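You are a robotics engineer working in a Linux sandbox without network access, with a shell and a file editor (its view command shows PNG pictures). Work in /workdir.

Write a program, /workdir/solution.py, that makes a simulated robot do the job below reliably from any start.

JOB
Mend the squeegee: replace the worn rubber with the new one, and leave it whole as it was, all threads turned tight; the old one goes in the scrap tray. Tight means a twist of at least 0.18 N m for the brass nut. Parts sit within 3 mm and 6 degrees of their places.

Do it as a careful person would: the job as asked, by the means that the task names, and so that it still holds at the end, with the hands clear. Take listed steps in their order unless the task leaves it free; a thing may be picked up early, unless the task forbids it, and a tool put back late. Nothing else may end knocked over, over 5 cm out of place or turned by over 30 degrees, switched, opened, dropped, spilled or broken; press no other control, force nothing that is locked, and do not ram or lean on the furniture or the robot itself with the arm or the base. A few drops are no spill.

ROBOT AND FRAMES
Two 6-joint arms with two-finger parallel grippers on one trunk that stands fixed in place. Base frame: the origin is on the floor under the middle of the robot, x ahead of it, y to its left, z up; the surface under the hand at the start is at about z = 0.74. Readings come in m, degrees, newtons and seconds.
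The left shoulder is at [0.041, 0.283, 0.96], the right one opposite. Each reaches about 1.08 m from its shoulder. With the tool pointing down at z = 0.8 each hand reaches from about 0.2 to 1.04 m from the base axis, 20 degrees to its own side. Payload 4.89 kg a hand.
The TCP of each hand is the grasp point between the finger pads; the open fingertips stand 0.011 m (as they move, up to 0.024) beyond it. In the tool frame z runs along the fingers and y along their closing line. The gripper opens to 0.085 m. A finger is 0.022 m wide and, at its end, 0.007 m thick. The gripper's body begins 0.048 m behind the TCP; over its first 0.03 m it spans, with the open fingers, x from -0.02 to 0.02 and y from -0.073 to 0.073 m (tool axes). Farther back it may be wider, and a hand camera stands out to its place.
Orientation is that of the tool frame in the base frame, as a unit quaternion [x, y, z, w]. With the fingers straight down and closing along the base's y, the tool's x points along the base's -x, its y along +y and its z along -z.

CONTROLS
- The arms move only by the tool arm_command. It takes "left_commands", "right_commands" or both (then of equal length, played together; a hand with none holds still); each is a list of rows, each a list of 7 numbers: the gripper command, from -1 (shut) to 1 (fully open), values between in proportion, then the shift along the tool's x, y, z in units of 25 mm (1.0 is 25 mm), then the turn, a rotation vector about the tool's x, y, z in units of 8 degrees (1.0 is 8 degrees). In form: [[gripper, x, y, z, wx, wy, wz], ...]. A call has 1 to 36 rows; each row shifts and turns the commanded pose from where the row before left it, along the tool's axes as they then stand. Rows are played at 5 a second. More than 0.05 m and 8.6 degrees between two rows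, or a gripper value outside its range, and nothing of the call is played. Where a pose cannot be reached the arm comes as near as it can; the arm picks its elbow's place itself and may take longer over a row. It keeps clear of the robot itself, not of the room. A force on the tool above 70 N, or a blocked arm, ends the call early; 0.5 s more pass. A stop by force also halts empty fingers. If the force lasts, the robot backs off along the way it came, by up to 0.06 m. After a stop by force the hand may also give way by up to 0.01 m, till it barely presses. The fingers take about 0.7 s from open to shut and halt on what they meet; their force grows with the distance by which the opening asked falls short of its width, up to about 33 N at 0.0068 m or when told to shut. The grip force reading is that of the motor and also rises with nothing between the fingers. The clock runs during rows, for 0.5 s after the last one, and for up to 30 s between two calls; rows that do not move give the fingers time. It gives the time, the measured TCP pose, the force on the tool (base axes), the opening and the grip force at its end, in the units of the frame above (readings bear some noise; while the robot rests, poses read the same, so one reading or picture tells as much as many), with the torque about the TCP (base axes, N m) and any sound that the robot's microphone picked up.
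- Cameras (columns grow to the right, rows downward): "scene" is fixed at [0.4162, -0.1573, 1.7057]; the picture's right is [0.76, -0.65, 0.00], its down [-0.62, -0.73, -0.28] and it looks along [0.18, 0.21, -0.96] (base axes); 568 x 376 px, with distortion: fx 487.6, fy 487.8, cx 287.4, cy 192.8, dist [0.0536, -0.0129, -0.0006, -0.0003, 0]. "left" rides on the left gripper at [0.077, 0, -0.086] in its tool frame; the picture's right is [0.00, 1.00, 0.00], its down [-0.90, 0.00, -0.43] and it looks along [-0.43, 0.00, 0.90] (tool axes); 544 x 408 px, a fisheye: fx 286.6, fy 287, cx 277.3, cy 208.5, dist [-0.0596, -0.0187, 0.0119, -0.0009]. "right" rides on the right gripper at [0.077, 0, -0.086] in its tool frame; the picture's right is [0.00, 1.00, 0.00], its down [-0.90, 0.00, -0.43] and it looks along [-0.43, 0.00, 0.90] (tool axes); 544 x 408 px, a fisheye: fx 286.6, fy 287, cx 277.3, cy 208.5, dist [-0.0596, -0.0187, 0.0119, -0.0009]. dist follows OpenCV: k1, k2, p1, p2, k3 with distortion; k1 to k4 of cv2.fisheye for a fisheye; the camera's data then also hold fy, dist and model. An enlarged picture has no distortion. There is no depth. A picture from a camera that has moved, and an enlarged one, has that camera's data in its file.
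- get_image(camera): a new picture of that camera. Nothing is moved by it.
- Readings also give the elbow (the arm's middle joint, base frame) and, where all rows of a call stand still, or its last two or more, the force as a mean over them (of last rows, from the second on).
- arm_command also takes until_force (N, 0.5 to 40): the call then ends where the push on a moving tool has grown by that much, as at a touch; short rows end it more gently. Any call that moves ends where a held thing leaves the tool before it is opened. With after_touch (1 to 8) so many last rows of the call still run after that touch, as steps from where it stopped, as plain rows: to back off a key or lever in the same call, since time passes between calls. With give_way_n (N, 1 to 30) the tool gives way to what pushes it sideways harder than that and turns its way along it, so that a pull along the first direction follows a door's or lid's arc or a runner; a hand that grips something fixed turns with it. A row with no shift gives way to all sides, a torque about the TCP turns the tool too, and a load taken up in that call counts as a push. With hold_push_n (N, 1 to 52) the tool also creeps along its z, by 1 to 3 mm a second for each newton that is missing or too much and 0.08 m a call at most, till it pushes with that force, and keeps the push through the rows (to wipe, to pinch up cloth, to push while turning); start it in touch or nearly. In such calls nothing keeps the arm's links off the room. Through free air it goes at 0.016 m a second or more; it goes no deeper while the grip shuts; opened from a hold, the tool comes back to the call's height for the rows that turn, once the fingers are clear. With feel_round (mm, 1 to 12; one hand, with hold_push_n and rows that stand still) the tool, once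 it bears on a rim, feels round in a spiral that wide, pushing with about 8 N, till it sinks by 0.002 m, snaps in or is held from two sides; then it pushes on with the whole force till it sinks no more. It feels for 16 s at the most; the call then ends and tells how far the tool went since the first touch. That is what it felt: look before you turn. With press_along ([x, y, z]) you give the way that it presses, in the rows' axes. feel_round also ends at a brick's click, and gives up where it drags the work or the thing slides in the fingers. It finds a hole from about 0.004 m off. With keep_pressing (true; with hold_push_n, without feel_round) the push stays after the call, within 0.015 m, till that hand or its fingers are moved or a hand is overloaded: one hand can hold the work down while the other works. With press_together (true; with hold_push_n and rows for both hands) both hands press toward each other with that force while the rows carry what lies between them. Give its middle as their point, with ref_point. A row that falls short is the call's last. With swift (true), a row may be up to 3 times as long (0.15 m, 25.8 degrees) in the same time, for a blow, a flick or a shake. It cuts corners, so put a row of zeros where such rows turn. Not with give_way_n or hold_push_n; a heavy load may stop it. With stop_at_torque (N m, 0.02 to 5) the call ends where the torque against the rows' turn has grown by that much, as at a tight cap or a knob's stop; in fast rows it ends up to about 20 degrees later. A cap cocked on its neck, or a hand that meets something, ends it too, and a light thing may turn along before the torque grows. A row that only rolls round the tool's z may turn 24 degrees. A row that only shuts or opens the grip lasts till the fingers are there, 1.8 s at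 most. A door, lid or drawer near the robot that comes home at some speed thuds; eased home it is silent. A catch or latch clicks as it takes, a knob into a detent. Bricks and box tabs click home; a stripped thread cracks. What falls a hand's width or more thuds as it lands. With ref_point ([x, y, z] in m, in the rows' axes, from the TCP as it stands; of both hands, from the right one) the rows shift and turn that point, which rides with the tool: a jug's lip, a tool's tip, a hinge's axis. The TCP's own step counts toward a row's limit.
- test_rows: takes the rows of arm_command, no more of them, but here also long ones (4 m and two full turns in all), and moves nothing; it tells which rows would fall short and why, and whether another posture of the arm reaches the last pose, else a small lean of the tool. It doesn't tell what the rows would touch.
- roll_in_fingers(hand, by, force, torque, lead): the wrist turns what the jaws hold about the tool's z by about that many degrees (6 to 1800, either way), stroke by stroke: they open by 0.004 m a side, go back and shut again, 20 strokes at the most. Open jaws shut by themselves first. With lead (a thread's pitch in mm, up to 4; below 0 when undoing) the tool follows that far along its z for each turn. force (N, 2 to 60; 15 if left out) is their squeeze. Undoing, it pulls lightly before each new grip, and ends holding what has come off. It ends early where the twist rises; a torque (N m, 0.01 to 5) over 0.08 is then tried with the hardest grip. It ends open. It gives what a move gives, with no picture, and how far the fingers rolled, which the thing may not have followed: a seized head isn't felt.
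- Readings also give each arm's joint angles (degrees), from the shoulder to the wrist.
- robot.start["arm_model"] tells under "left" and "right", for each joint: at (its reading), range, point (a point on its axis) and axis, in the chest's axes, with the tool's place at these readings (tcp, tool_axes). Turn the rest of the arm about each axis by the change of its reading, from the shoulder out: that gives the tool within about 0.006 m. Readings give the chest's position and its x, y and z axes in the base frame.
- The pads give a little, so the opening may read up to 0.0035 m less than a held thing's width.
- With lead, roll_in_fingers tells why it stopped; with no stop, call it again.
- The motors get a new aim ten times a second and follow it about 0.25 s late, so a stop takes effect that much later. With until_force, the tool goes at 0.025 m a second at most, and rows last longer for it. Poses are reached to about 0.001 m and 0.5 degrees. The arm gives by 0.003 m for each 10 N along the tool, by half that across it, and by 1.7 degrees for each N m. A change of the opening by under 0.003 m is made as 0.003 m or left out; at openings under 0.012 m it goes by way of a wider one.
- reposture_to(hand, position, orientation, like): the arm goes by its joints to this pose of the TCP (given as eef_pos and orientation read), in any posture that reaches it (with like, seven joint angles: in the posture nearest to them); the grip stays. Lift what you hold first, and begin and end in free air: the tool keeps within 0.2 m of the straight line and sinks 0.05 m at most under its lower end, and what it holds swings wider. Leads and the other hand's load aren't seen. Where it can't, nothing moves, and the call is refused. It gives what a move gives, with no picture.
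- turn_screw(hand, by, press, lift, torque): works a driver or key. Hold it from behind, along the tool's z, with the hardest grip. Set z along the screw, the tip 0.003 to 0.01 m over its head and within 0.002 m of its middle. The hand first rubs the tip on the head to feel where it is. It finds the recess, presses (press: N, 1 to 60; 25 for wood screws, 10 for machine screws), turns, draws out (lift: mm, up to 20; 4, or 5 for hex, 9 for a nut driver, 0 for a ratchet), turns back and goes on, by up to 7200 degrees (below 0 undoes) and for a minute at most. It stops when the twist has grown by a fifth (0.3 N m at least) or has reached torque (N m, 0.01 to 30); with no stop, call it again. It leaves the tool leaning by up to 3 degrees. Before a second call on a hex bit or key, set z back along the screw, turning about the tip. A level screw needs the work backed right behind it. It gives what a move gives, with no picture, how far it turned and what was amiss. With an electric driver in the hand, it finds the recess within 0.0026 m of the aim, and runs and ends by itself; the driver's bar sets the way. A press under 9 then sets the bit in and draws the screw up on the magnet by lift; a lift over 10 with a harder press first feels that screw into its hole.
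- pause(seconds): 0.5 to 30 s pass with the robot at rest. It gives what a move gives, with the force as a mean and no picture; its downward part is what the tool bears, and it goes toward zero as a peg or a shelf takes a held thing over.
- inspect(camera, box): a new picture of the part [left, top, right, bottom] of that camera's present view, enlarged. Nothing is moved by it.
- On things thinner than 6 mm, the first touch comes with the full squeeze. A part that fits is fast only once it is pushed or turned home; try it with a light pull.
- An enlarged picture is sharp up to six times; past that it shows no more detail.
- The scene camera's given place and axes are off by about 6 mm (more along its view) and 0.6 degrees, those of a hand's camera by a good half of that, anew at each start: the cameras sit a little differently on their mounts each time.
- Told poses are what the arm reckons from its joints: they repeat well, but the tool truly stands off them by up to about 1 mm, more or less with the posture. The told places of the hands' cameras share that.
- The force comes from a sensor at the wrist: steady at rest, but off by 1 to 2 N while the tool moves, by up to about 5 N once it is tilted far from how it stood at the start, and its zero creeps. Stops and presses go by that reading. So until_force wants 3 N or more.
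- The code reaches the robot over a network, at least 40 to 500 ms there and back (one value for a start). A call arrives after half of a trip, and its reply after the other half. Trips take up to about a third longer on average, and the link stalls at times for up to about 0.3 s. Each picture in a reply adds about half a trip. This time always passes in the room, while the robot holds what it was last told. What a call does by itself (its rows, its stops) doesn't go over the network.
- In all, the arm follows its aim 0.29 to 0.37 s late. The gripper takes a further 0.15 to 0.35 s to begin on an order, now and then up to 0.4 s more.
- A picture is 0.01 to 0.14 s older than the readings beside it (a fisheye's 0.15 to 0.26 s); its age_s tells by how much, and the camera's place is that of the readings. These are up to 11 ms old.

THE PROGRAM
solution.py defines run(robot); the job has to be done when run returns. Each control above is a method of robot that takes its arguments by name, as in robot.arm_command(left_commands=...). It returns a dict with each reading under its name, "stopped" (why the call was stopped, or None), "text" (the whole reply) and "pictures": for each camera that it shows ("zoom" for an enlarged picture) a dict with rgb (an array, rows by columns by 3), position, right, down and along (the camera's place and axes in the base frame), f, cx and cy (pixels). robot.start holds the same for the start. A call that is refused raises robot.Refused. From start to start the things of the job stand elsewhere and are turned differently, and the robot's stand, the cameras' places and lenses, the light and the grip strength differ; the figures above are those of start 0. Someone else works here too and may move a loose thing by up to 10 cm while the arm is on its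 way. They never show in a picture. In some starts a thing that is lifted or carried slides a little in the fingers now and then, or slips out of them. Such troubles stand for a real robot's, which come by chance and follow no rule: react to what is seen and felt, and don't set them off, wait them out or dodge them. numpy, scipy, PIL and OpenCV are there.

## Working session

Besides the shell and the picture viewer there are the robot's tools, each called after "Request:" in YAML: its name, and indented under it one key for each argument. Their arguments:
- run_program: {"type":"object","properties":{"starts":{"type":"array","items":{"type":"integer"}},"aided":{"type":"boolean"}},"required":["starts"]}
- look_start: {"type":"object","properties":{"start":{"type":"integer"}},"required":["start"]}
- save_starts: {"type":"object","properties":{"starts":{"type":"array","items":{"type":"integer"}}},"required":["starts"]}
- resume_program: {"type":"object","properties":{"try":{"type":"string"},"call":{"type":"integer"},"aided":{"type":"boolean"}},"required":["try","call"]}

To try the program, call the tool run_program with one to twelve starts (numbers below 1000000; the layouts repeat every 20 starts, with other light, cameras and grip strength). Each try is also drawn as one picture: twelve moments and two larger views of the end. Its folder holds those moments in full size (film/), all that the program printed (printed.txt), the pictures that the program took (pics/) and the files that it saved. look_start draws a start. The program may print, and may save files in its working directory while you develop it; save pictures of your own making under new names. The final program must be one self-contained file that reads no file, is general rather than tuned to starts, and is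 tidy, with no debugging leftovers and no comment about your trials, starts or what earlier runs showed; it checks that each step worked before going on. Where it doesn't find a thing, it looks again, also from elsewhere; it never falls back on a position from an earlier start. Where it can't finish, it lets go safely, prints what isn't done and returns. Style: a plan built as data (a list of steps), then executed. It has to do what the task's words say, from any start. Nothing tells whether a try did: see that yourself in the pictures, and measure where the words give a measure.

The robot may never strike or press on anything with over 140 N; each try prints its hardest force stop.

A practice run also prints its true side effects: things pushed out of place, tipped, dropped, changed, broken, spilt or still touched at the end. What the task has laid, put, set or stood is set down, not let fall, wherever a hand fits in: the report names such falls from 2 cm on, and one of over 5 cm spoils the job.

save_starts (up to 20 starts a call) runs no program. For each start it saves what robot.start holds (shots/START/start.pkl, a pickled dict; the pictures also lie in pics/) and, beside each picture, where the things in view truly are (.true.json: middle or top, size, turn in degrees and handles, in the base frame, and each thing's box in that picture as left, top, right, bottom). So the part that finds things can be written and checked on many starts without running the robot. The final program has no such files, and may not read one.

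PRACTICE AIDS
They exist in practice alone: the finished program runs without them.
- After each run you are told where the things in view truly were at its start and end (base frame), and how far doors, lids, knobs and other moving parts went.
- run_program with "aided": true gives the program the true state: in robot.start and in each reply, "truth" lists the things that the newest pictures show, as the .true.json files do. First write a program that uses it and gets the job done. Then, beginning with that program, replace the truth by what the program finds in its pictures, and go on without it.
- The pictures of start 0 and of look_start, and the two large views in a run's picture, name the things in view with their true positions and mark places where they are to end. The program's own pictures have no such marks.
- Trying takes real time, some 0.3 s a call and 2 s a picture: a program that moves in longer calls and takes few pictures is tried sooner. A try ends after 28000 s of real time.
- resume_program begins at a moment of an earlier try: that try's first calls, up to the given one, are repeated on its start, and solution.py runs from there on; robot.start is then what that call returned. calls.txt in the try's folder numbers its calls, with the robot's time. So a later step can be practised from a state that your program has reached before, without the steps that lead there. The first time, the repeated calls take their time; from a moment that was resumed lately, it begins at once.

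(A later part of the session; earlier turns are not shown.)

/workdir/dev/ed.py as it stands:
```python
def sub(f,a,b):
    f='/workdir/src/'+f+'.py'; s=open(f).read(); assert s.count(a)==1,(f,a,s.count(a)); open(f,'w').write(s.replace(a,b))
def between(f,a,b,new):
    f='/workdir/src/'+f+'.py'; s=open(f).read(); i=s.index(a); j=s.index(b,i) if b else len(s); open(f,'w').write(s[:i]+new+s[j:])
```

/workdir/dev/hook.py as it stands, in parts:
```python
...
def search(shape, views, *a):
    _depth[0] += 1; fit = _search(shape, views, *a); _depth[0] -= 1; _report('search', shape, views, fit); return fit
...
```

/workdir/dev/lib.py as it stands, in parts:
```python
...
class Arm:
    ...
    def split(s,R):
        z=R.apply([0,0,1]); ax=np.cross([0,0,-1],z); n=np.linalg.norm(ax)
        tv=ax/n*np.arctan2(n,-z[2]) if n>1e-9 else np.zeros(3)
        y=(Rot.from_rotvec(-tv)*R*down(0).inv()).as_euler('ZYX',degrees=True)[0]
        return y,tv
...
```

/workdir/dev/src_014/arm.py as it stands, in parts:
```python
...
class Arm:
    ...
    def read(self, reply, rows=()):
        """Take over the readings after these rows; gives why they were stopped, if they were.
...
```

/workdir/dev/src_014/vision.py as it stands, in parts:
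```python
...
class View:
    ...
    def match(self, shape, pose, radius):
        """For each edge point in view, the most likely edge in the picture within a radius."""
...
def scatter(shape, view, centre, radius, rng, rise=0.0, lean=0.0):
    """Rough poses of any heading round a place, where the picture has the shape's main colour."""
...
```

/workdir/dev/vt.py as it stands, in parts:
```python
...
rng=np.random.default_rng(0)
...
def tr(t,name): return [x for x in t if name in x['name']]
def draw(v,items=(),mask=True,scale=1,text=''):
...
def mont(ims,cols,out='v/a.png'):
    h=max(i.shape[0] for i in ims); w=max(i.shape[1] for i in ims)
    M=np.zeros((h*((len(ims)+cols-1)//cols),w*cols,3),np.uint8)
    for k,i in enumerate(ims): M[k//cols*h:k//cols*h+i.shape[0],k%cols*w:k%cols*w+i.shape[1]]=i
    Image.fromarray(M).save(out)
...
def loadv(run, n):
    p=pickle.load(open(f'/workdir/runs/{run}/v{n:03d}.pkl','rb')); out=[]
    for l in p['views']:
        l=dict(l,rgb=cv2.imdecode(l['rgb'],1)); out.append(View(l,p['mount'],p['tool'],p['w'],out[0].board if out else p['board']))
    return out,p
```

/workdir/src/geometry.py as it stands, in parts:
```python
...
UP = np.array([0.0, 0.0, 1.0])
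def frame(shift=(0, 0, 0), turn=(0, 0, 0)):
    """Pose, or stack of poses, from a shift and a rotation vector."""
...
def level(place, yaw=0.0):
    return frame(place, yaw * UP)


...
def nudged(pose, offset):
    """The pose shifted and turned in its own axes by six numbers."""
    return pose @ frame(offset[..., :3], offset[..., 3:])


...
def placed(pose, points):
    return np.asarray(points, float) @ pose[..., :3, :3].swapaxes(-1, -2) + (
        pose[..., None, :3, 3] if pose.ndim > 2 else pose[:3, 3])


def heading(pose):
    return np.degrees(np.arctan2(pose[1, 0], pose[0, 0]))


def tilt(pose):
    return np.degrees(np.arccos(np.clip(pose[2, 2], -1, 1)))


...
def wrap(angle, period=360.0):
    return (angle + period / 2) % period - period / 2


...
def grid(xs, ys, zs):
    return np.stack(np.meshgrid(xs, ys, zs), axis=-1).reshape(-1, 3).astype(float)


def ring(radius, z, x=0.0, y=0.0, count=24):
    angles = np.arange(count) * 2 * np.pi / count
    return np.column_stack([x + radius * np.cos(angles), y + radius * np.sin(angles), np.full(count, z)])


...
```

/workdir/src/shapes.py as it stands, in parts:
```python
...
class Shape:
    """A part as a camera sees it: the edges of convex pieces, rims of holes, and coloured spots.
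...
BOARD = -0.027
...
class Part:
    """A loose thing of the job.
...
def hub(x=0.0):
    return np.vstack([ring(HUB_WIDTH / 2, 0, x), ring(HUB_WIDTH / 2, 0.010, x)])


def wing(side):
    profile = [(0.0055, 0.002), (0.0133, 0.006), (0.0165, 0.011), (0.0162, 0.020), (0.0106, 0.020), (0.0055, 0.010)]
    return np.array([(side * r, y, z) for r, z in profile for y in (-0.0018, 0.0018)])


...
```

Request:
run_program:
  starts: [2,4,6,9,12,13,15,16]
  aided: true

```text
start 2: the program ran to its end; ended at 446 s after 171 calls; force stops 0; side effects: none; picture: runs/016_start2/film.png
truly, at the start (base frame, m): new rubber middle [0.731, -0.105, 0.764], turned 0.0 degrees; clamp bar middle [0.729, 0.11, 0.774], turned -90.0 degrees; brass nut middle [0.729, 0.185, 0.789], turned -90.0 degrees; brass nut middle [0.729, 0.11, 0.789], turned -90.0 degrees; brass nut middle [0.729, 0.035, 0.789], turned -90.0 degrees; worn rubber middle [0.739, 0.11, 0.764], turned -90.0 degrees; scrap top [0.731, 0.35, 0.756], turned -90.0 degrees; scrap tray middle [0.731, 0.35, 0.766], turned -90.0 degrees; squeegee handle middle [0.705, 0.11, 0.77], turned -90.0 degrees; number two stencil middle [0.496, 0.5, 0.748], turned -94.0 degrees; mending board middle [0.731, 0.11, 0.752], turned -90.0 degrees; squeegee leaflet middle [0.992, 0.179, 0.873], turned -90.0 degrees; letter a stencil middle [0.736, 0.64, 0.748], turned -178.0 degrees
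truly, at the end (base frame, m): new rubber middle [0.731, -0.105, 0.764], turned 0.0 degrees; clamp bar middle [0.728, 0.109, 0.774], turned -90.0 degrees; brass nut middle [0.62, 0.185, 0.762], turned -165.0 degrees; brass nut middle [0.665, 0.11, 0.786], turned -79.0 degrees; brass nut middle [0.622, 0.036, 0.762], turned -144.0 degrees; worn rubber middle [0.738, 0.109, 0.764], turned -90.0 degrees; scrap top [0.731, 0.35, 0.756], turned -90.0 degrees; number two stencil middle [0.496, 0.5, 0.748], turned -94.0 degrees; red t-shirt middle [0.56, -0.587, 0.766], its own corners (two of the hem, then the upper outer ends) [[0.552, -0.605, 0.741], [0.611, -0.571, 0.741], [0.647, -0.549, 0.745], [0.487, -0.653, 0.741]], the middle of its top edge [0.675, -0.587, 0.741], 24% lying open; scrap tray middle [0.731, 0.35, 0.766], turned -90.0 degrees; letter a stencil middle [0.736, 0.64, 0.748], turned -178.0 degrees
Done: the squeegee has its new rubber, its nuts are tight and the worn rubber is in the tray.

start 4: the program ran to its end; ended at 425 s after 173 calls; force stops 0; side effects: none; picture: runs/016_start4/film.png
truly, at the start (base frame, m): new rubber middle [0.731, -0.255, 0.764], turned 0.0 degrees; clamp bar middle [0.729, -0.04, 0.774], turned -90.0 degrees; brass nut middle [0.729, 0.035, 0.789], turned -90.0 degrees; brass nut middle [0.729, -0.04, 0.789], turned -90.0 degrees; brass nut middle [0.729, -0.115, 0.789], turned -90.0 degrees; worn rubber middle [0.739, -0.04, 0.764], turned -90.0 degrees; scrap top [0.731, 0.2, 0.756], turned -90.0 degrees; scrap tray middle [0.731, 0.2, 0.766], turned -90.0 degrees; squeegee handle middle [0.705, -0.04, 0.77], turned -90.0 degrees; number two stencil middle [0.496, 0.35, 0.748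], turned -94.0 degrees; mending board middle [0.731, -0.04, 0.752], turned -90.0 degrees; letter a stencil middle [0.736, 0.49, 0.748], turned -178.0 degrees
truly, at the end (base frame, m): new rubber middle [0.731, -0.255, 0.764], turned 0.0 degrees; clamp bar middle [0.729, -0.039, 0.774], turned -90.0 degrees; brass nut middle [0.628, 0.035, 0.762], turned 91.0 degrees; brass nut middle [0.625, -0.04, 0.762], turned 94.0 degrees; brass nut middle [0.636, -0.134, 0.759], turned -102.0 degrees; worn rubber middle [0.739, -0.039, 0.764], turned -90.0 degrees; scrap top [0.731, 0.2, 0.756], turned -90.0 degrees; number two stencil middle [0.496, 0.35, 0.748], turned -94.0 degrees; letter a stencil middle [0.736, 0.49, 0.748], turned -178.0 degrees; red t-shirt middle [0.56, -0.737, 0.766], its own corners (two of the hem, then the upper outer ends) [[0.552, -0.755, 0.741], [0.611, -0.721, 0.741], [0.647, -0.699, 0.745], [0.487, -0.803, 0.741]], the middle of its top edge [0.675, -0.737, 0.741], 24% lying open; scrap tray middle [0.731, 0.2, 0.766], turned -90.0 degrees
Done: the squeegee has its new rubber, its nuts are tight and the worn rubber is in the tray.

start 6: the program ran to its end; ended at 425 s after 163 calls; force stops 0; side effects: none; picture: runs/016_start6/film.png
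truly, at the start (base frame, m): new rubber middle [0.681, -0.205, 0.764], turned 0.0 degrees; clamp bar middle [0.679, 0.01, 0.774], turned -90.0 degrees; brass nut middle [0.679, 0.085, 0.789], turned -90.0 degrees; brass nut middle [0.679, 0.01, 0.789], turned -90.0 degrees; brass nut middle [0.679, -0.065, 0.789], turned -90.0 degrees; worn rubber middle [0.689, 0.01, 0.764], turned -90.0 degrees; scrap top [0.681, 0.25, 0.756], turned -90.0 degrees; scrap tray middle [0.681, 0.25, 0.766], turned -90.0 degrees; number two stencil middle [0.446, 0.4, 0.748], turned -94.0 degrees; squeegee handle middle [0.655, 0.01, 0.77], turned -90.0 degrees; mending board middle [0.681, 0.01, 0.752], turned -90.0 degrees; letter a stencil middle [0.686, 0.54, 0.748], turned -178.0 degrees; squeegee leaflet middle [0.944, -0.073, 0.873], turned -90.0 degrees
truly, at the end (base frame, m): new rubber middle [0.681, -0.205, 0.764], turned 0.0 degrees; clamp bar middle [0.678, 0.009, 0.774], turned -90.0 degrees; brass nut middle [0.613, 0.085, 0.786], turned 53.0 degrees; brass nut middle [0.58, 0.009, 0.762], turned 35.0 degrees; brass nut middle [0.577, -0.065, 0.762], turned 63.0 degrees; worn rubber middle [0.688, 0.009, 0.764], turned -90.0 degrees; scrap top [0.681, 0.25, 0.756], turned -90.0 degrees; number two stencil middle [0.446, 0.4, 0.748], turned -94.0 degrees; letter a stencil middle [0.686, 0.54, 0.748], turned -178.0 degrees; scrap tray middle [0.681, 0.25, 0.766], turned -90.0 degrees; red t-shirt middle [0.51, -0.687, 0.766], its own corners (two of the hem, then the upper outer ends) [[0.502, -0.705, 0.741], [0.561, -0.671, 0.741], [0.597, -0.649, 0.745], [0.437, -0.753, 0.741]], the middle of its top edge [0.625, -0.687, 0.741], 24% lying open
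Done: the squeegee has its new rubber, its nuts are tight and the worn rubber is in the tray.

start 9: the program ran to its end; ended at 414 s after 173 calls; force stops 0; side effects: none; picture: runs/016_start9/film.png
truly, at the start (base frame, m): new rubber middle [0.631, -0.255, 0.764], turned 0.0 degrees; clamp bar middle [0.629, -0.04, 0.774], turned -90.0 degrees; brass nut middle [0.629, 0.035, 0.789], turned -90.0 degrees; brass nut middle [0.629, -0.04, 0.789], turned -90.0 degrees; brass nut middle [0.629, -0.115, 0.789], turned -90.0 degrees; worn rubber middle [0.639, -0.04, 0.764], turned -90.0 degrees; scrap top [0.631, 0.2, 0.756], turned -90.0 degrees; scrap tray middle [0.631, 0.2, 0.766], turned -90.0 degrees; squeegee handle middle [0.605, -0.04, 0.77], turned -90.0 degrees; number two stencil middle [0.396, 0.35, 0.748], turned -94.0 degrees; mending board middle [0.631, -0.04, 0.752], turned -90.0 degrees; letter a stencil middle [0.636, 0.49, 0.748], turned -178.0 degrees; squeegee leaflet middle [0.899, -0.028, 0.873], turned -90.0 degrees
truly, at the end (base frame, m): new rubber middle [0.631, -0.255, 0.764], turned 0.0 degrees; clamp bar middle [0.63, -0.039, 0.774], turned -90.0 degrees; brass nut middle [0.523, 0.036, 0.762], turned 81.0 degrees; brass nut middle [0.519, -0.039, 0.762], turned 119.0 degrees; brass nut middle [0.515, -0.132, 0.759], turned -165.0 degrees; worn rubber middle [0.64, -0.039, 0.764], turned -90.0 degrees; scrap top [0.631, 0.2, 0.756], turned -90.0 degrees; scrap tray middle [0.631, 0.2, 0.766], turned -90.0 degrees; red t-shirt middle [0.46, -0.737, 0.766], its own corners (two of the hem, then the upper outer ends) [[0.453, -0.755, 0.741], [0.511, -0.721, 0.741], [0.547, -0.699, 0.745], [0.387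, -0.803, 0.741]], the middle of its top edge [0.575, -0.736, 0.741], 24% lying open
Done: the squeegee has its new rubber, its nuts are tight and the worn rubber is in the tray.

start 12: the program ran to its end; ended at 454 s after 163 calls; force stops 0; side effects: none; picture: runs/016_start12/film.png
truly, at the start (base frame, m): new rubber middle [0.631, -0.205, 0.764], turned 0.0 degrees; clamp bar middle [0.629, 0.01, 0.774], turned -90.0 degrees; brass nut middle [0.629, 0.085, 0.789], turned -90.0 degrees; brass nut middle [0.629, 0.01, 0.789], turned -90.0 degrees; brass nut middle [0.629, -0.065, 0.789], turned -90.0 degrees; worn rubber middle [0.639, 0.01, 0.764], turned -90.0 degrees; scrap top [0.631, 0.25, 0.756], turned -90.0 degrees; scrap tray middle [0.631, 0.25, 0.766], turned -90.0 degrees; squeegee handle middle [0.605, 0.01, 0.77], turned -90.0 degrees; mending board middle [0.631, 0.01, 0.752], turned -90.0 degrees; number two stencil middle [0.396, 0.4, 0.748], turned -94.0 degrees; squeegee leaflet middle [0.894, -0.005, 0.873], turned -91.0 degrees; letter a stencil middle [0.636, 0.54, 0.748], turned -178.0 degrees
truly, at the end (base frame, m): new rubber middle [0.631, -0.205, 0.764], turned 0.0 degrees; clamp bar middle [0.63, 0.009, 0.774], turned -90.0 degrees; brass nut middle [0.535, 0.084, 0.762], turned -159.0 degrees; brass nut middle [0.526, 0.01, 0.762], turned 81.0 degrees; brass nut middle [0.531, -0.065, 0.762], turned 120.0 degrees; worn rubber middle [0.64, 0.009, 0.764], turned -90.0 degrees; scrap top [0.631, 0.25, 0.756], turned -90.0 degrees; number two stencil middle [0.396, 0.4, 0.748], turned -94.0 degrees; letter a stencil middle [0.636, 0.54, 0.748], turned -178.0 degrees; scrap tray middle [0.631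, 0.25, 0.766], turned -90.0 degrees; red t-shirt middle [0.46, -0.687, 0.766], its own corners (two of the hem, then the upper outer ends) [[0.452, -0.705, 0.741], [0.511, -0.671, 0.741], [0.547, -0.649, 0.745], [0.387, -0.753, 0.741]], the middle of its top edge [0.575, -0.687, 0.741], 24% lying open
Done: the squeegee has its new rubber, its nuts are tight and the worn rubber is in the tray.

start 13: the program ran to its end; ended at 435 s after 173 calls; force stops 0; side effects: none; picture: runs/016_start13/film.png
truly, at the start (base frame, m): new rubber middle [0.681, -0.205, 0.764], turned 0.0 degrees; clamp bar middle [0.679, 0.01, 0.774], turned -90.0 degrees; brass nut middle [0.679, 0.085, 0.789], turned -90.0 degrees; brass nut middle [0.679, 0.01, 0.789], turned -90.0 degrees; brass nut middle [0.679, -0.065, 0.789], turned -90.0 degrees; worn rubber middle [0.689, 0.01, 0.764], turned -90.0 degrees; scrap top [0.681, 0.25, 0.756], turned -90.0 degrees; scrap tray middle [0.681, 0.25, 0.766], turned -90.0 degrees; squeegee handle middle [0.655, 0.01, 0.77], turned -90.0 degrees; mending board middle [0.681, 0.01, 0.752], turned -90.0 degrees; number two stencil middle [0.446, 0.4, 0.748], turned -94.0 degrees
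truly, at the end (base frame, m): new rubber middle [0.681, -0.205, 0.764], turned 0.0 degrees; clamp bar middle [0.678, 0.011, 0.774], turned -90.0 degrees; brass nut middle [0.574, 0.085, 0.762], turned 76.0 degrees; brass nut middle [0.575, 0.025, 0.758], turned 62.0 degrees; brass nut middle [0.605, -0.064, 0.774], turned 108.0 degrees; worn rubber middle [0.688, 0.011, 0.764], turned -90.0 degrees; scrap top [0.681, 0.25, 0.756], turned -90.0 degrees; number two stencil middle [0.446, 0.4, 0.748], turned -94.0 degrees; letter a stencil middle [0.686, 0.54, 0.748], turned -178.0 degrees; scrap tray middle [0.681, 0.25, 0.766], turned -90.0 degrees; red t-shirt middle [0.51, -0.687, 0.766], its own corners (two of the hem, then the upper outer ends) [[0.502, -0.705, 0.741], [0.561, -0.671, 0.741], [0.597, -0.649, 0.745], [0.437, -0.753, 0.741]], the middle of its top edge [0.625, -0.687, 0.741], 24% lying open
Done: the squeegee has its new rubber, its nuts are tight and the worn rubber is in the tray.

start 15: the program ran to its end; ended at 428 s after 173 calls; force stops 0; side effects: none; picture: runs/016_start15/film.png
truly, at the start (base frame, m): new rubber middle [0.631, -0.205, 0.764], turned 0.0 degrees; clamp bar middle [0.629, 0.01, 0.774], turned -90.0 degrees; brass nut middle [0.629, 0.085, 0.789], turned -90.0 degrees; brass nut middle [0.629, 0.01, 0.789], turned -90.0 degrees; brass nut middle [0.629, -0.065, 0.789], turned -90.0 degrees; worn rubber middle [0.639, 0.01, 0.764], turned -90.0 degrees; scrap top [0.631, 0.25, 0.756], turned -90.0 degrees; scrap tray middle [0.631, 0.25, 0.766], turned -90.0 degrees; squeegee handle middle [0.605, 0.01, 0.77], turned -90.0 degrees; mending board middle [0.631, 0.01, 0.752], turned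 -90.0 degrees; number two stencil middle [0.396, 0.4, 0.748], turned -94.0 degrees; letter a stencil middle [0.636, 0.54, 0.748], turned -178.0 degrees; squeegee leaflet middle [0.887, -0.033, 0.873], turned -89.0 degrees
truly, at the end (base frame, m): new rubber middle [0.631, -0.205, 0.764], turned 0.0 degrees; clamp bar middle [0.629, 0.009, 0.774], turned -90.0 degrees; brass nut middle [0.534, 0.085, 0.762], turned 112.0 degrees; brass nut middle [0.519, 0.015, 0.758], turned 84.0 degrees; brass nut middle [0.525, -0.065, 0.762], turned 96.0 degrees; worn rubber middle [0.639, 0.009, 0.764], turned -90.0 degrees; scrap top [0.631, 0.25, 0.756], turned -90.0 degrees; number two stencil middle [0.396, 0.4, 0.748], turned -94.0 degrees; letter a stencil middle [0.636, 0.54, 0.748], turned -178.0 degrees; scrap tray middle [0.631, 0.25, 0.766], turned -90.0 degrees; red t-shirt middle [0.46, -0.687, 0.766], its own corners (two of the hem, then the upper outer ends) [[0.452, -0.705, 0.741], [0.511, -0.671, 0.741], [0.547, -0.649, 0.745], [0.387, -0.753, 0.741]], the middle of its top edge [0.575, -0.687, 0.741], 24% lying open
Done: the squeegee has its new rubber, its nuts are tight and the worn rubber is in the tray.

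start 16: the program ran to its end; ended at 475 s after 185 calls; force stops 0; side effects: none; picture: runs/016_start16/film.png
truly, at the start (base frame, m): new rubber middle [0.681, -0.155, 0.764], turned 0.0 degrees; clamp bar middle [0.679, 0.06, 0.774], turned -90.0 degrees; brass nut middle [0.679, 0.135, 0.789], turned -90.0 degrees; brass nut middle [0.679, 0.06, 0.789], turned -90.0 degrees; brass nut middle [0.679, -0.015, 0.789], turned -90.0 degrees; worn rubber middle [0.689, 0.06, 0.764], turned -90.0 degrees; scrap top [0.681, 0.3, 0.756], turned -90.0 degrees; scrap tray middle [0.681, 0.3, 0.766], turned -90.0 degrees; number two stencil middle [0.446, 0.45, 0.748], turned -94.0 degrees; squeegee handle middle [0.655, 0.06, 0.77], turned -90.0 degrees; mending board middle [0.681, 0.06, 0.752], turned -90.0 degrees; squeegee leaflet middle [0.951, 0.036, 0.873], turned -90.0 degrees
truly, at the end (base frame, m): new rubber middle [0.681, -0.155, 0.764], turned 0.0 degrees; clamp bar middle [0.678, 0.059, 0.774], turned -90.0 degrees; brass nut middle [0.581, 0.134, 0.762], turned 44.0 degrees; brass nut middle [0.578, 0.04, 0.758], turned -133.0 degrees; brass nut middle [0.589, -0.009, 0.76], turned 71.0 degrees; worn rubber middle [0.688, 0.059, 0.764], turned -90.0 degrees; scrap top [0.681, 0.3, 0.756], turned -90.0 degrees; number two stencil middle [0.446, 0.45, 0.748], turned -94.0 degrees; scrap tray middle [0.681, 0.3, 0.766], turned -90.0 degrees; red t-shirt middle [0.51, -0.637, 0.766], its own corners (two of the hem, then the upper outer ends) [[0.502, -0.655, 0.741], [0.561, -0.621, 0.741], [0.597, -0.599, 0.745], [0.437, -0.703, 0.741]], the middle of its top edge [0.625, -0.637, 0.741], 24% lying open; letter a stencil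 middle [0.686, 0.59, 0.748], turned -178.0 degrees
Done: the squeegee has its new rubber, its nuts are tight and the worn rubber is in the tray.
```

```bash
cd /workdir && for d in runs/016_start*; do echo $d $(grep -c '^!!' $d/log.txt); grep "^DROP" $d/log.txt | cut -d'[' -f1 | tr '\n' ' '; grep "^DROP" $d/log.txt | tail -1 | cut -d' ' -f5-; done; grep -h VIEWS runs/016*/log.txt | cut -c1-420; grep -h '^!!' runs/016*/log.txt
```

```text
runs/016_start12 0
DROP 0 -0.095 -45  DROP 1 -0.103 17  DROP 2 -0.098 58  [([-0.0738, -0.0932, -0.0163], -159.0, 0), ([0.0001, -0.1023, -0.0163], 81.0, 0), ([0.0752, -0.0975, -0.0163], 120.0, 0)]
runs/016_start13 0
DROP 0 -0.104 13  DROP 1 -0.088 -37  DROP 2 -0.073 45  [([-0.0749, -0.1043, -0.0163], 76.0, 0), ([-0.0149, -0.1033, -0.0203], 62.0, 115), ([0.0742, -0.0734, -0.0043], 108.0, 1)]
runs/016_start15 0
DROP 0 -0.094 49  DROP 1 -0.085 8  DROP 2 -0.105 37  [([-0.0748, -0.0942, -0.0162], 112.0, 0), ([-0.0049, -0.1094, -0.0202], 84.0, 115), ([0.0751, -0.1038, -0.0162], 96.0, 0)]
runs/016_start16 0
DROP 0 -0.097 -18  DROP 1 -0.07 -44  DROP 2 -0.07 5  [([-0.0746, -0.0976, -0.0164], 44.0, 0), ([0.0194, -0.1009, -0.0204], -133.0, 115), ([0.0684, -0.09, -0.0184], 71.0, 132)]
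runs/016_start2 0
DROP 0 -0.108 -51  DROP 1 -0.063 36  DROP 2 -0.107 -26  [([-0.0753, -0.1089, -0.0157], -165.0, 0), ([-0.0003, -0.0638, 0.0083], -79.0, 0), ([0.0737, -0.1068, -0.0157], -144.0, 0)]
runs/016_start4 0
DROP 0 -0.101 26  DROP 1 -0.103 31  DROP 2 -0.069 -37  [([-0.0739, -0.1008, -0.0164], 91.0, 0), ([0.0011, -0.104, -0.0164], 94.0, 0), ([0.0951, -0.0933, -0.0194], -102.0, 90)]
runs/016_start6 0
DROP 0 -0.065 -21  DROP 1 -0.097 -32  DROP 2 -0.101 -30  [([-0.075, -0.0657, 0.0074], 53.0, 0), ([0.0012, -0.0982, -0.0166], 35.0, 0), ([0.0752, -0.1007, -0.0166], 63.0, 0)]
runs/016_start9 0
DROP 0 -0.107 19  DROP 1 -0.11 55  DROP 2 -0.073 -42  [([-0.0749, -0.1071, -0.0164], 81.0, 0), ([0.0001, -0.1107, -0.0164], 119.0, 0), ([0.0932, -0.1141, -0.0194], -165.0, 90)]
VIEWS 19 {'name': 'brass nut', 'centre': [0.575, 0.025, 0.758], 'size': [0.034, 0.014, 0.02], 'yaw': 62.0, 'tilt': 115, 'foot_top_z': [0.747, 0.768]}
VIEWS 19 {'name': 'brass nut', 'centre': [0.519, 0.015, 0.758], 'size': [0.034, 0.014, 0.02], 'yaw': 84.0, 'tilt': 115, 'foot_top_z': [0.747, 0.768]}
VIEWS 19 {'name': 'brass nut', 'centre': [0.578, 0.04, 0.758], 'size': [0.034, 0.014, 0.02], 'yaw': -133.0, 'tilt': 115, 'foot_top_z': [0.747, 0.768]}
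VIEWS 23 {'name': 'brass nut', 'centre': [0.589, -0.009, 0.76], 'size': [0.034, 0.014, 0.02], 'yaw': 71.0, 'tilt': 132, 'foot_top_z': [0.748, 0.772]}
VIEWS 19 {'name': 'brass nut', 'centre': [0.636, -0.134, 0.759], 'size': [0.034, 0.014, 0.02], 'yaw': -102.0, 'tilt': 90, 'foot_top_z': [0.747, 0.77]}
VIEWS 19 {'name': 'brass nut', 'centre': [0.515, -0.132, 0.759], 'size': [0.034, 0.014, 0.02], 'yaw': -165.0, 'tilt': 90, 'foot_top_z': [0.747, 0.77]}
```

```bash
cd /workdir && cat > dev/t21.py <<'E'
exec(open('/workdir/dev/vt.py').read())
ims=[]
for run,n in (('13',19),('15',19),('16',19),('16',23),('4',19),('9',19)):
    for k in (2,3):
        v,p=loadv('016_start'+run,n+k); ims.append(cv2.resize(draw(v[-1],mask=False,text=f'{run} {n+k}'),(300,300)))
mont(ims,4)
E
python dev/t21.py
```

```text
(no output)
```

View /workdir/v/a.png

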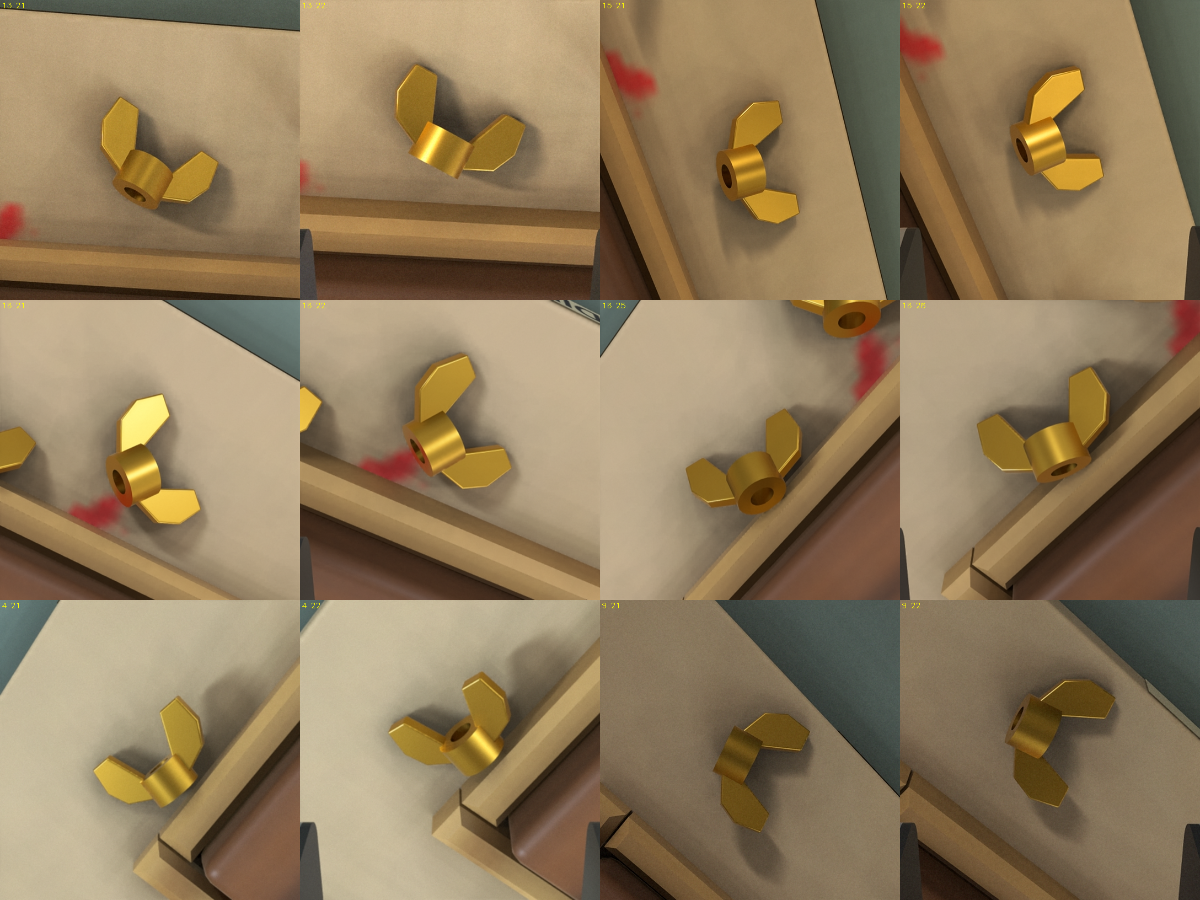

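```bash
cd /workdir && python - <<'E'
exec(open('dev/ed.py').read())
between('shapes',"# A nut's origin","# The tray's origin",'''def nut_shape(spots, turn):
    return Shape([placed(turn, piece) for piece in (hub(), wing(-1), wing(1))],
                 [('brass', weight, placed(turn, points)) for weight, points in spots],
                 rims=[ring(0.00325, 0.010)] if tilt(turn) == 0 else [], spacing=0.0015)


# A nut's origin is the middle of its foot, with the wings along x. A toppled nut is turned by TOPPLE.
TOPPLE = frame(turn=[105, 0, 0])
ON_WINGS = grid([-0.015, -0.012, -0.009, 0.009, 0.012, 0.015], 0, [0.010, 0.014])
NUT = Part('brass nut',
           nut_shape([(0.35, ring(0.0053, 0.010, count=10)), (0.35, ON_WINGS),
                      (-0.3, np.vstack([grid([-0.015, 0.015], [-0.007, 0.007], [0.008, 0.014]),
                                        grid([-0.004, 0.004], [-0.012, 0.012], 0.006)]))], np.eye(4)),
           BOARD, 0.03, (0.003, 0.003, 0.003, 0, 0, 15), certain=0.5)
TOPPLED = Part('toppled nut',
               nut_shape([(0.25, grid([-0.005, 0, 0.005], 0, [0.002, 0.008])), (0.2, ON_WINGS),
                          (0.15, grid([-0.014, 0.014], 0, 0.018)),
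                          (-0.2, grid([-0.004, 0, 0.004], 0, [0.017, 0.021])),
                          (-0.2, np.vstack([grid([-0.014, 0.014], 0, [-0.001, 0.025]),
                                            grid([-0.021, 0.021], 0, [0.008, 0.016])]))], TOPPLE),
               BOARD + 0.007, 0.03, (0.003, 0.003, 0.003, 12, 12, 15), certain=0.5)

''')
E
cat > dev/t22.py <<'E'
exec(open('/workdir/dev/vt.py').read())
ims=[]
def rep(tag,f,t,T):
    p=f.pose@T; c=placed(p,[0,0,.01]); return f"{tag} c{f.colour:.2f} e{f.edges:.2f} {((c-t['centre'])*1e3).round(1)} y{wrap(heading(p)-t['yaw'],180):.0f} t{tilt(p):.0f}"
for run,n,c in (('13',19,115),('15',19,115),('16',19,115),('16',23,132),('4',19,90),('9',19,90)):
    V=[loadv('016_start'+run,n+k) for k in range(4)]; t=[x for x in tr(V[0][1]['truth'],'nut') if x['tilt']==c][0]; sq=V[0][1]['squeegee']
    others=[np.array(x['centre']) for x in tr(V[0][1]['truth'],'nut') if x is not t]
    print(run,c)
    for part,T in ((NUT,np.eye(4)),(TOPPLED,TOPPLE)):
        out=[]
        for views in ([V[0][0][0]],[V[0][0][0],V[1][0][0]]):
            seeds=scatter(part.shape,views[-1],np.append(t['centre'][:2],sq[2,3]+part.rest),.03,rng,part.rise,part.spread[3]*1.5)
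            for o in others: seeds=seeds[np.linalg.norm(seeds[:,:2,3]-o[:2],axis=1)>.022]
            f=search(part.shape,views,seeds,part.spread,rng); out.append(rep('w%d'%len(views),f,t,T))
        views=[V[2][0][1],V[3][0][1]]; t0=time.time()
        seeds=level(t['centre'])@frame(rng.uniform([-.016,-.016,-.012],[.016,.016,.012],(12000,3)),rng.uniform(-180,180,(12000,1))*UP)@frame(turn=rng.normal(size=(12000,3))*part.spread[3:])
        f=search(part.shape,views,seeds,part.spread/2,rng); out.append(rep('z',f,t,T)+f' {time.time()-t0:.1f}s')
        print('  ',part.name[:5],' | '.join(out))
    ims.append(cv2.resize(draw(views[1],[(part.shape,f.pose)],mask=False),(360,360)))
mont(ims,3)
E
python dev/t22.py
```

```text
13 115
   brass w1 c0.47 e0.41 [-0.6 -4.7  1.3] y-2 t0 | w2 c0.52 e0.31 [-0.7 -5.3  1.1] y-37 t0 | z c0.64 e0.45 [-0.1 -3.9 -4.2] y-44 t0 0.8s
   toppl w1 c0.88 e0.60 [  2.1   2.7 -11.2] y2 t113 | w2 c0.92 e0.65 [-0.1 -0.4 -1. ] y2 t112 | z c1.00 e0.90 [-0.2  0.  -0.7] y1 t111 0.7s
15 115
   brass w1 c0.41 e0.34 [-1.7 -4.   2.3] y-34 t0 | w2 c0.46 e0.29 [ 5.6 -0.2 -5.3] y-30 t0 | z c0.61 e0.42 [ 0.9 -2.4  0.8] y-37 t0 0.7s
   toppl w1 c0.89 e0.78 [  1.8   4.3 -10.5] y1 t115 | w2 c0.89 e0.63 [ 0.1  2.2 -3.9] y1 t114 | z c0.91 e0.93 [-0.5  0.8  0.1] y0 t116 0.6s
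16 115
   brass w1 c0.47 e0.32 [ 6.  -1.7 -7.2] y36 t0 | w2 c0.41 e0.27 [-4.8 -3.9  4.3] y-18 t0 | z c0.41 e0.39 [  7.3  -0.6 -10.8] y2 t0 0.7s
   toppl w1 c0.87 e0.84 [ 0.3 -1.7 -4.9] y-1 t113 | w2 c0.85 e0.66 [-0.3 -0.6 -0.9] y1 t112 | z c0.89 e0.86 [ 0.1 -0.4 -0.7] y1 t113 0.6s
16 132
   brass w1 c0.52 e0.35 [  4.4   1.6 -10.9] y46 t0 | w2 c0.57 e0.29 [ 7.6 -0.7 -8.3] y36 t0 | z c0.63 e0.32 [ 2.1  1.5 -2.9] y37 t0 0.7s
   toppl w1 c0.88 e0.73 [ 0.5 -1.2 -6.6] y-0 t126 | w2 c0.92 e0.57 [-0.1 -0.7 -2.2] y-2 t128 | z c0.96 e0.91 [-0.2 -0.4 -0.5] y0 t132 0.6s
4 90
   brass w1 c0.50 e0.29 [  3.8   0.4 -17.7] y-44 t0 | w2 c0.58 e0.26 [ 5.   6.1 -2.5] y49 t0 | z c0.50 e0.43 [ 7.8 -0.7 -3.6] y53 t0 0.7s
   toppl w1 c0.83 e0.50 [ 1.6  1.1 -1.4] y-2 t99 | w2 c0.94 e0.59 [ 0.7  0.9 -0.8] y-0 t87 | z c0.99 e0.92 [0.8 0.9 0. ] y1 t92 0.7s
9 90
   brass w1 c0.36 e0.36 [ 8.4  3.  -1.8] y15 t0 | w2 c0.50 e0.31 [-1.8 -2.3 -6.8] y-39 t0 | z c0.48 e0.52 [ 3.6 -2.   3. ] y47 t0 0.9s
   toppl w1 c0.83 e0.61 [ 1.8  1.3 -6.1] y-1 t86 | w2 c0.90 e0.75 [ 0.4 -0.2 -0.7] y-0 t85 | z c1.00 e0.88 [0.  0.1 0.1] y-1 t86 0.8s
```

```bash
cd /workdir && cat > dev/t23.py <<'E'
exec(open('/workdir/dev/vt.py').read())
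import re
R=[];F=[]
for d in sorted(glob.glob('runs/014_start*'))[int(sys.argv[1])::2]:
    run=os.path.basename(d)
    for l in open(d+'/log.txt'):
        m=re.match(r'\s+search brass nut v\[(\d+), (\d+)\] \[(.*?)\] y(\S+) t\S+ col (\S+) edg (\S+)',l)
        if not m: continue
        a,p=loadv(run,int(m[1])); b,p=loadv(run,int(m[2]))
        if len(a)<2 or len(b)<2: continue
        old=np.array(m[3].split(),float); good=float(m[5])>.45 and float(m[6])>.75; views=[a[1],b[1]]
        centre=old+rng.uniform(-.006,.006,3)*good
        seeds=frame(centre+rng.uniform(-.013,.013,(12000,3)),rng.uniform(-180,180,(12000,1))*UP)
        f,g=[search(P.shape,views,nudged(seeds,rng.normal(size=(12000,6))*P.spread),P.spread/2,rng) for P in (NUT,TOPPLED)]
        if good: R.append([f.colour,f.edges,np.linalg.norm(f.pose[:3,3]-old)*1e3,float(m[6])-f.edges,g.colour,g.edges])
        else: F.append([f.colour,f.edges,g.colour,g.edges])
R=np.array(R);F=np.array(F); print(len(R),np.percentile(R,[0,2,50,98,100],axis=0).round(2)); print(len(F),F.max(0).round(2))
E
(OMP_NUM_THREADS=1 python dev/t23.py 0 & OMP_NUM_THREADS=1 python dev/t23.py 1; wait)
```

```text
63 [[ 0.71  0.82  0.02 -0.12  0.11  0.28]
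 [ 0.83  0.84  0.03 -0.01  0.18  0.32]
 [ 0.97  0.97  0.05 -0.    0.46  0.42]
 [ 1.    0.99  0.23  0.01  0.63  0.7 ]
 [ 1.    0.99  3.91  0.01  0.7   0.81]]
19 [0.98 0.96 0.43 0.41]
70 [[ 0.72  0.87  0.01 -0.04  0.12  0.3 ]
 [ 0.86  0.88  0.02 -0.01  0.22  0.31]
 [ 0.98  0.97  0.05 -0.    0.47  0.44]
 [ 1.    0.99  0.12  0.01  0.62  0.77]
 [ 1.    0.99  0.44  0.01  0.69  0.82]]
19 [0.15 0.42 0.16 0.67]
```

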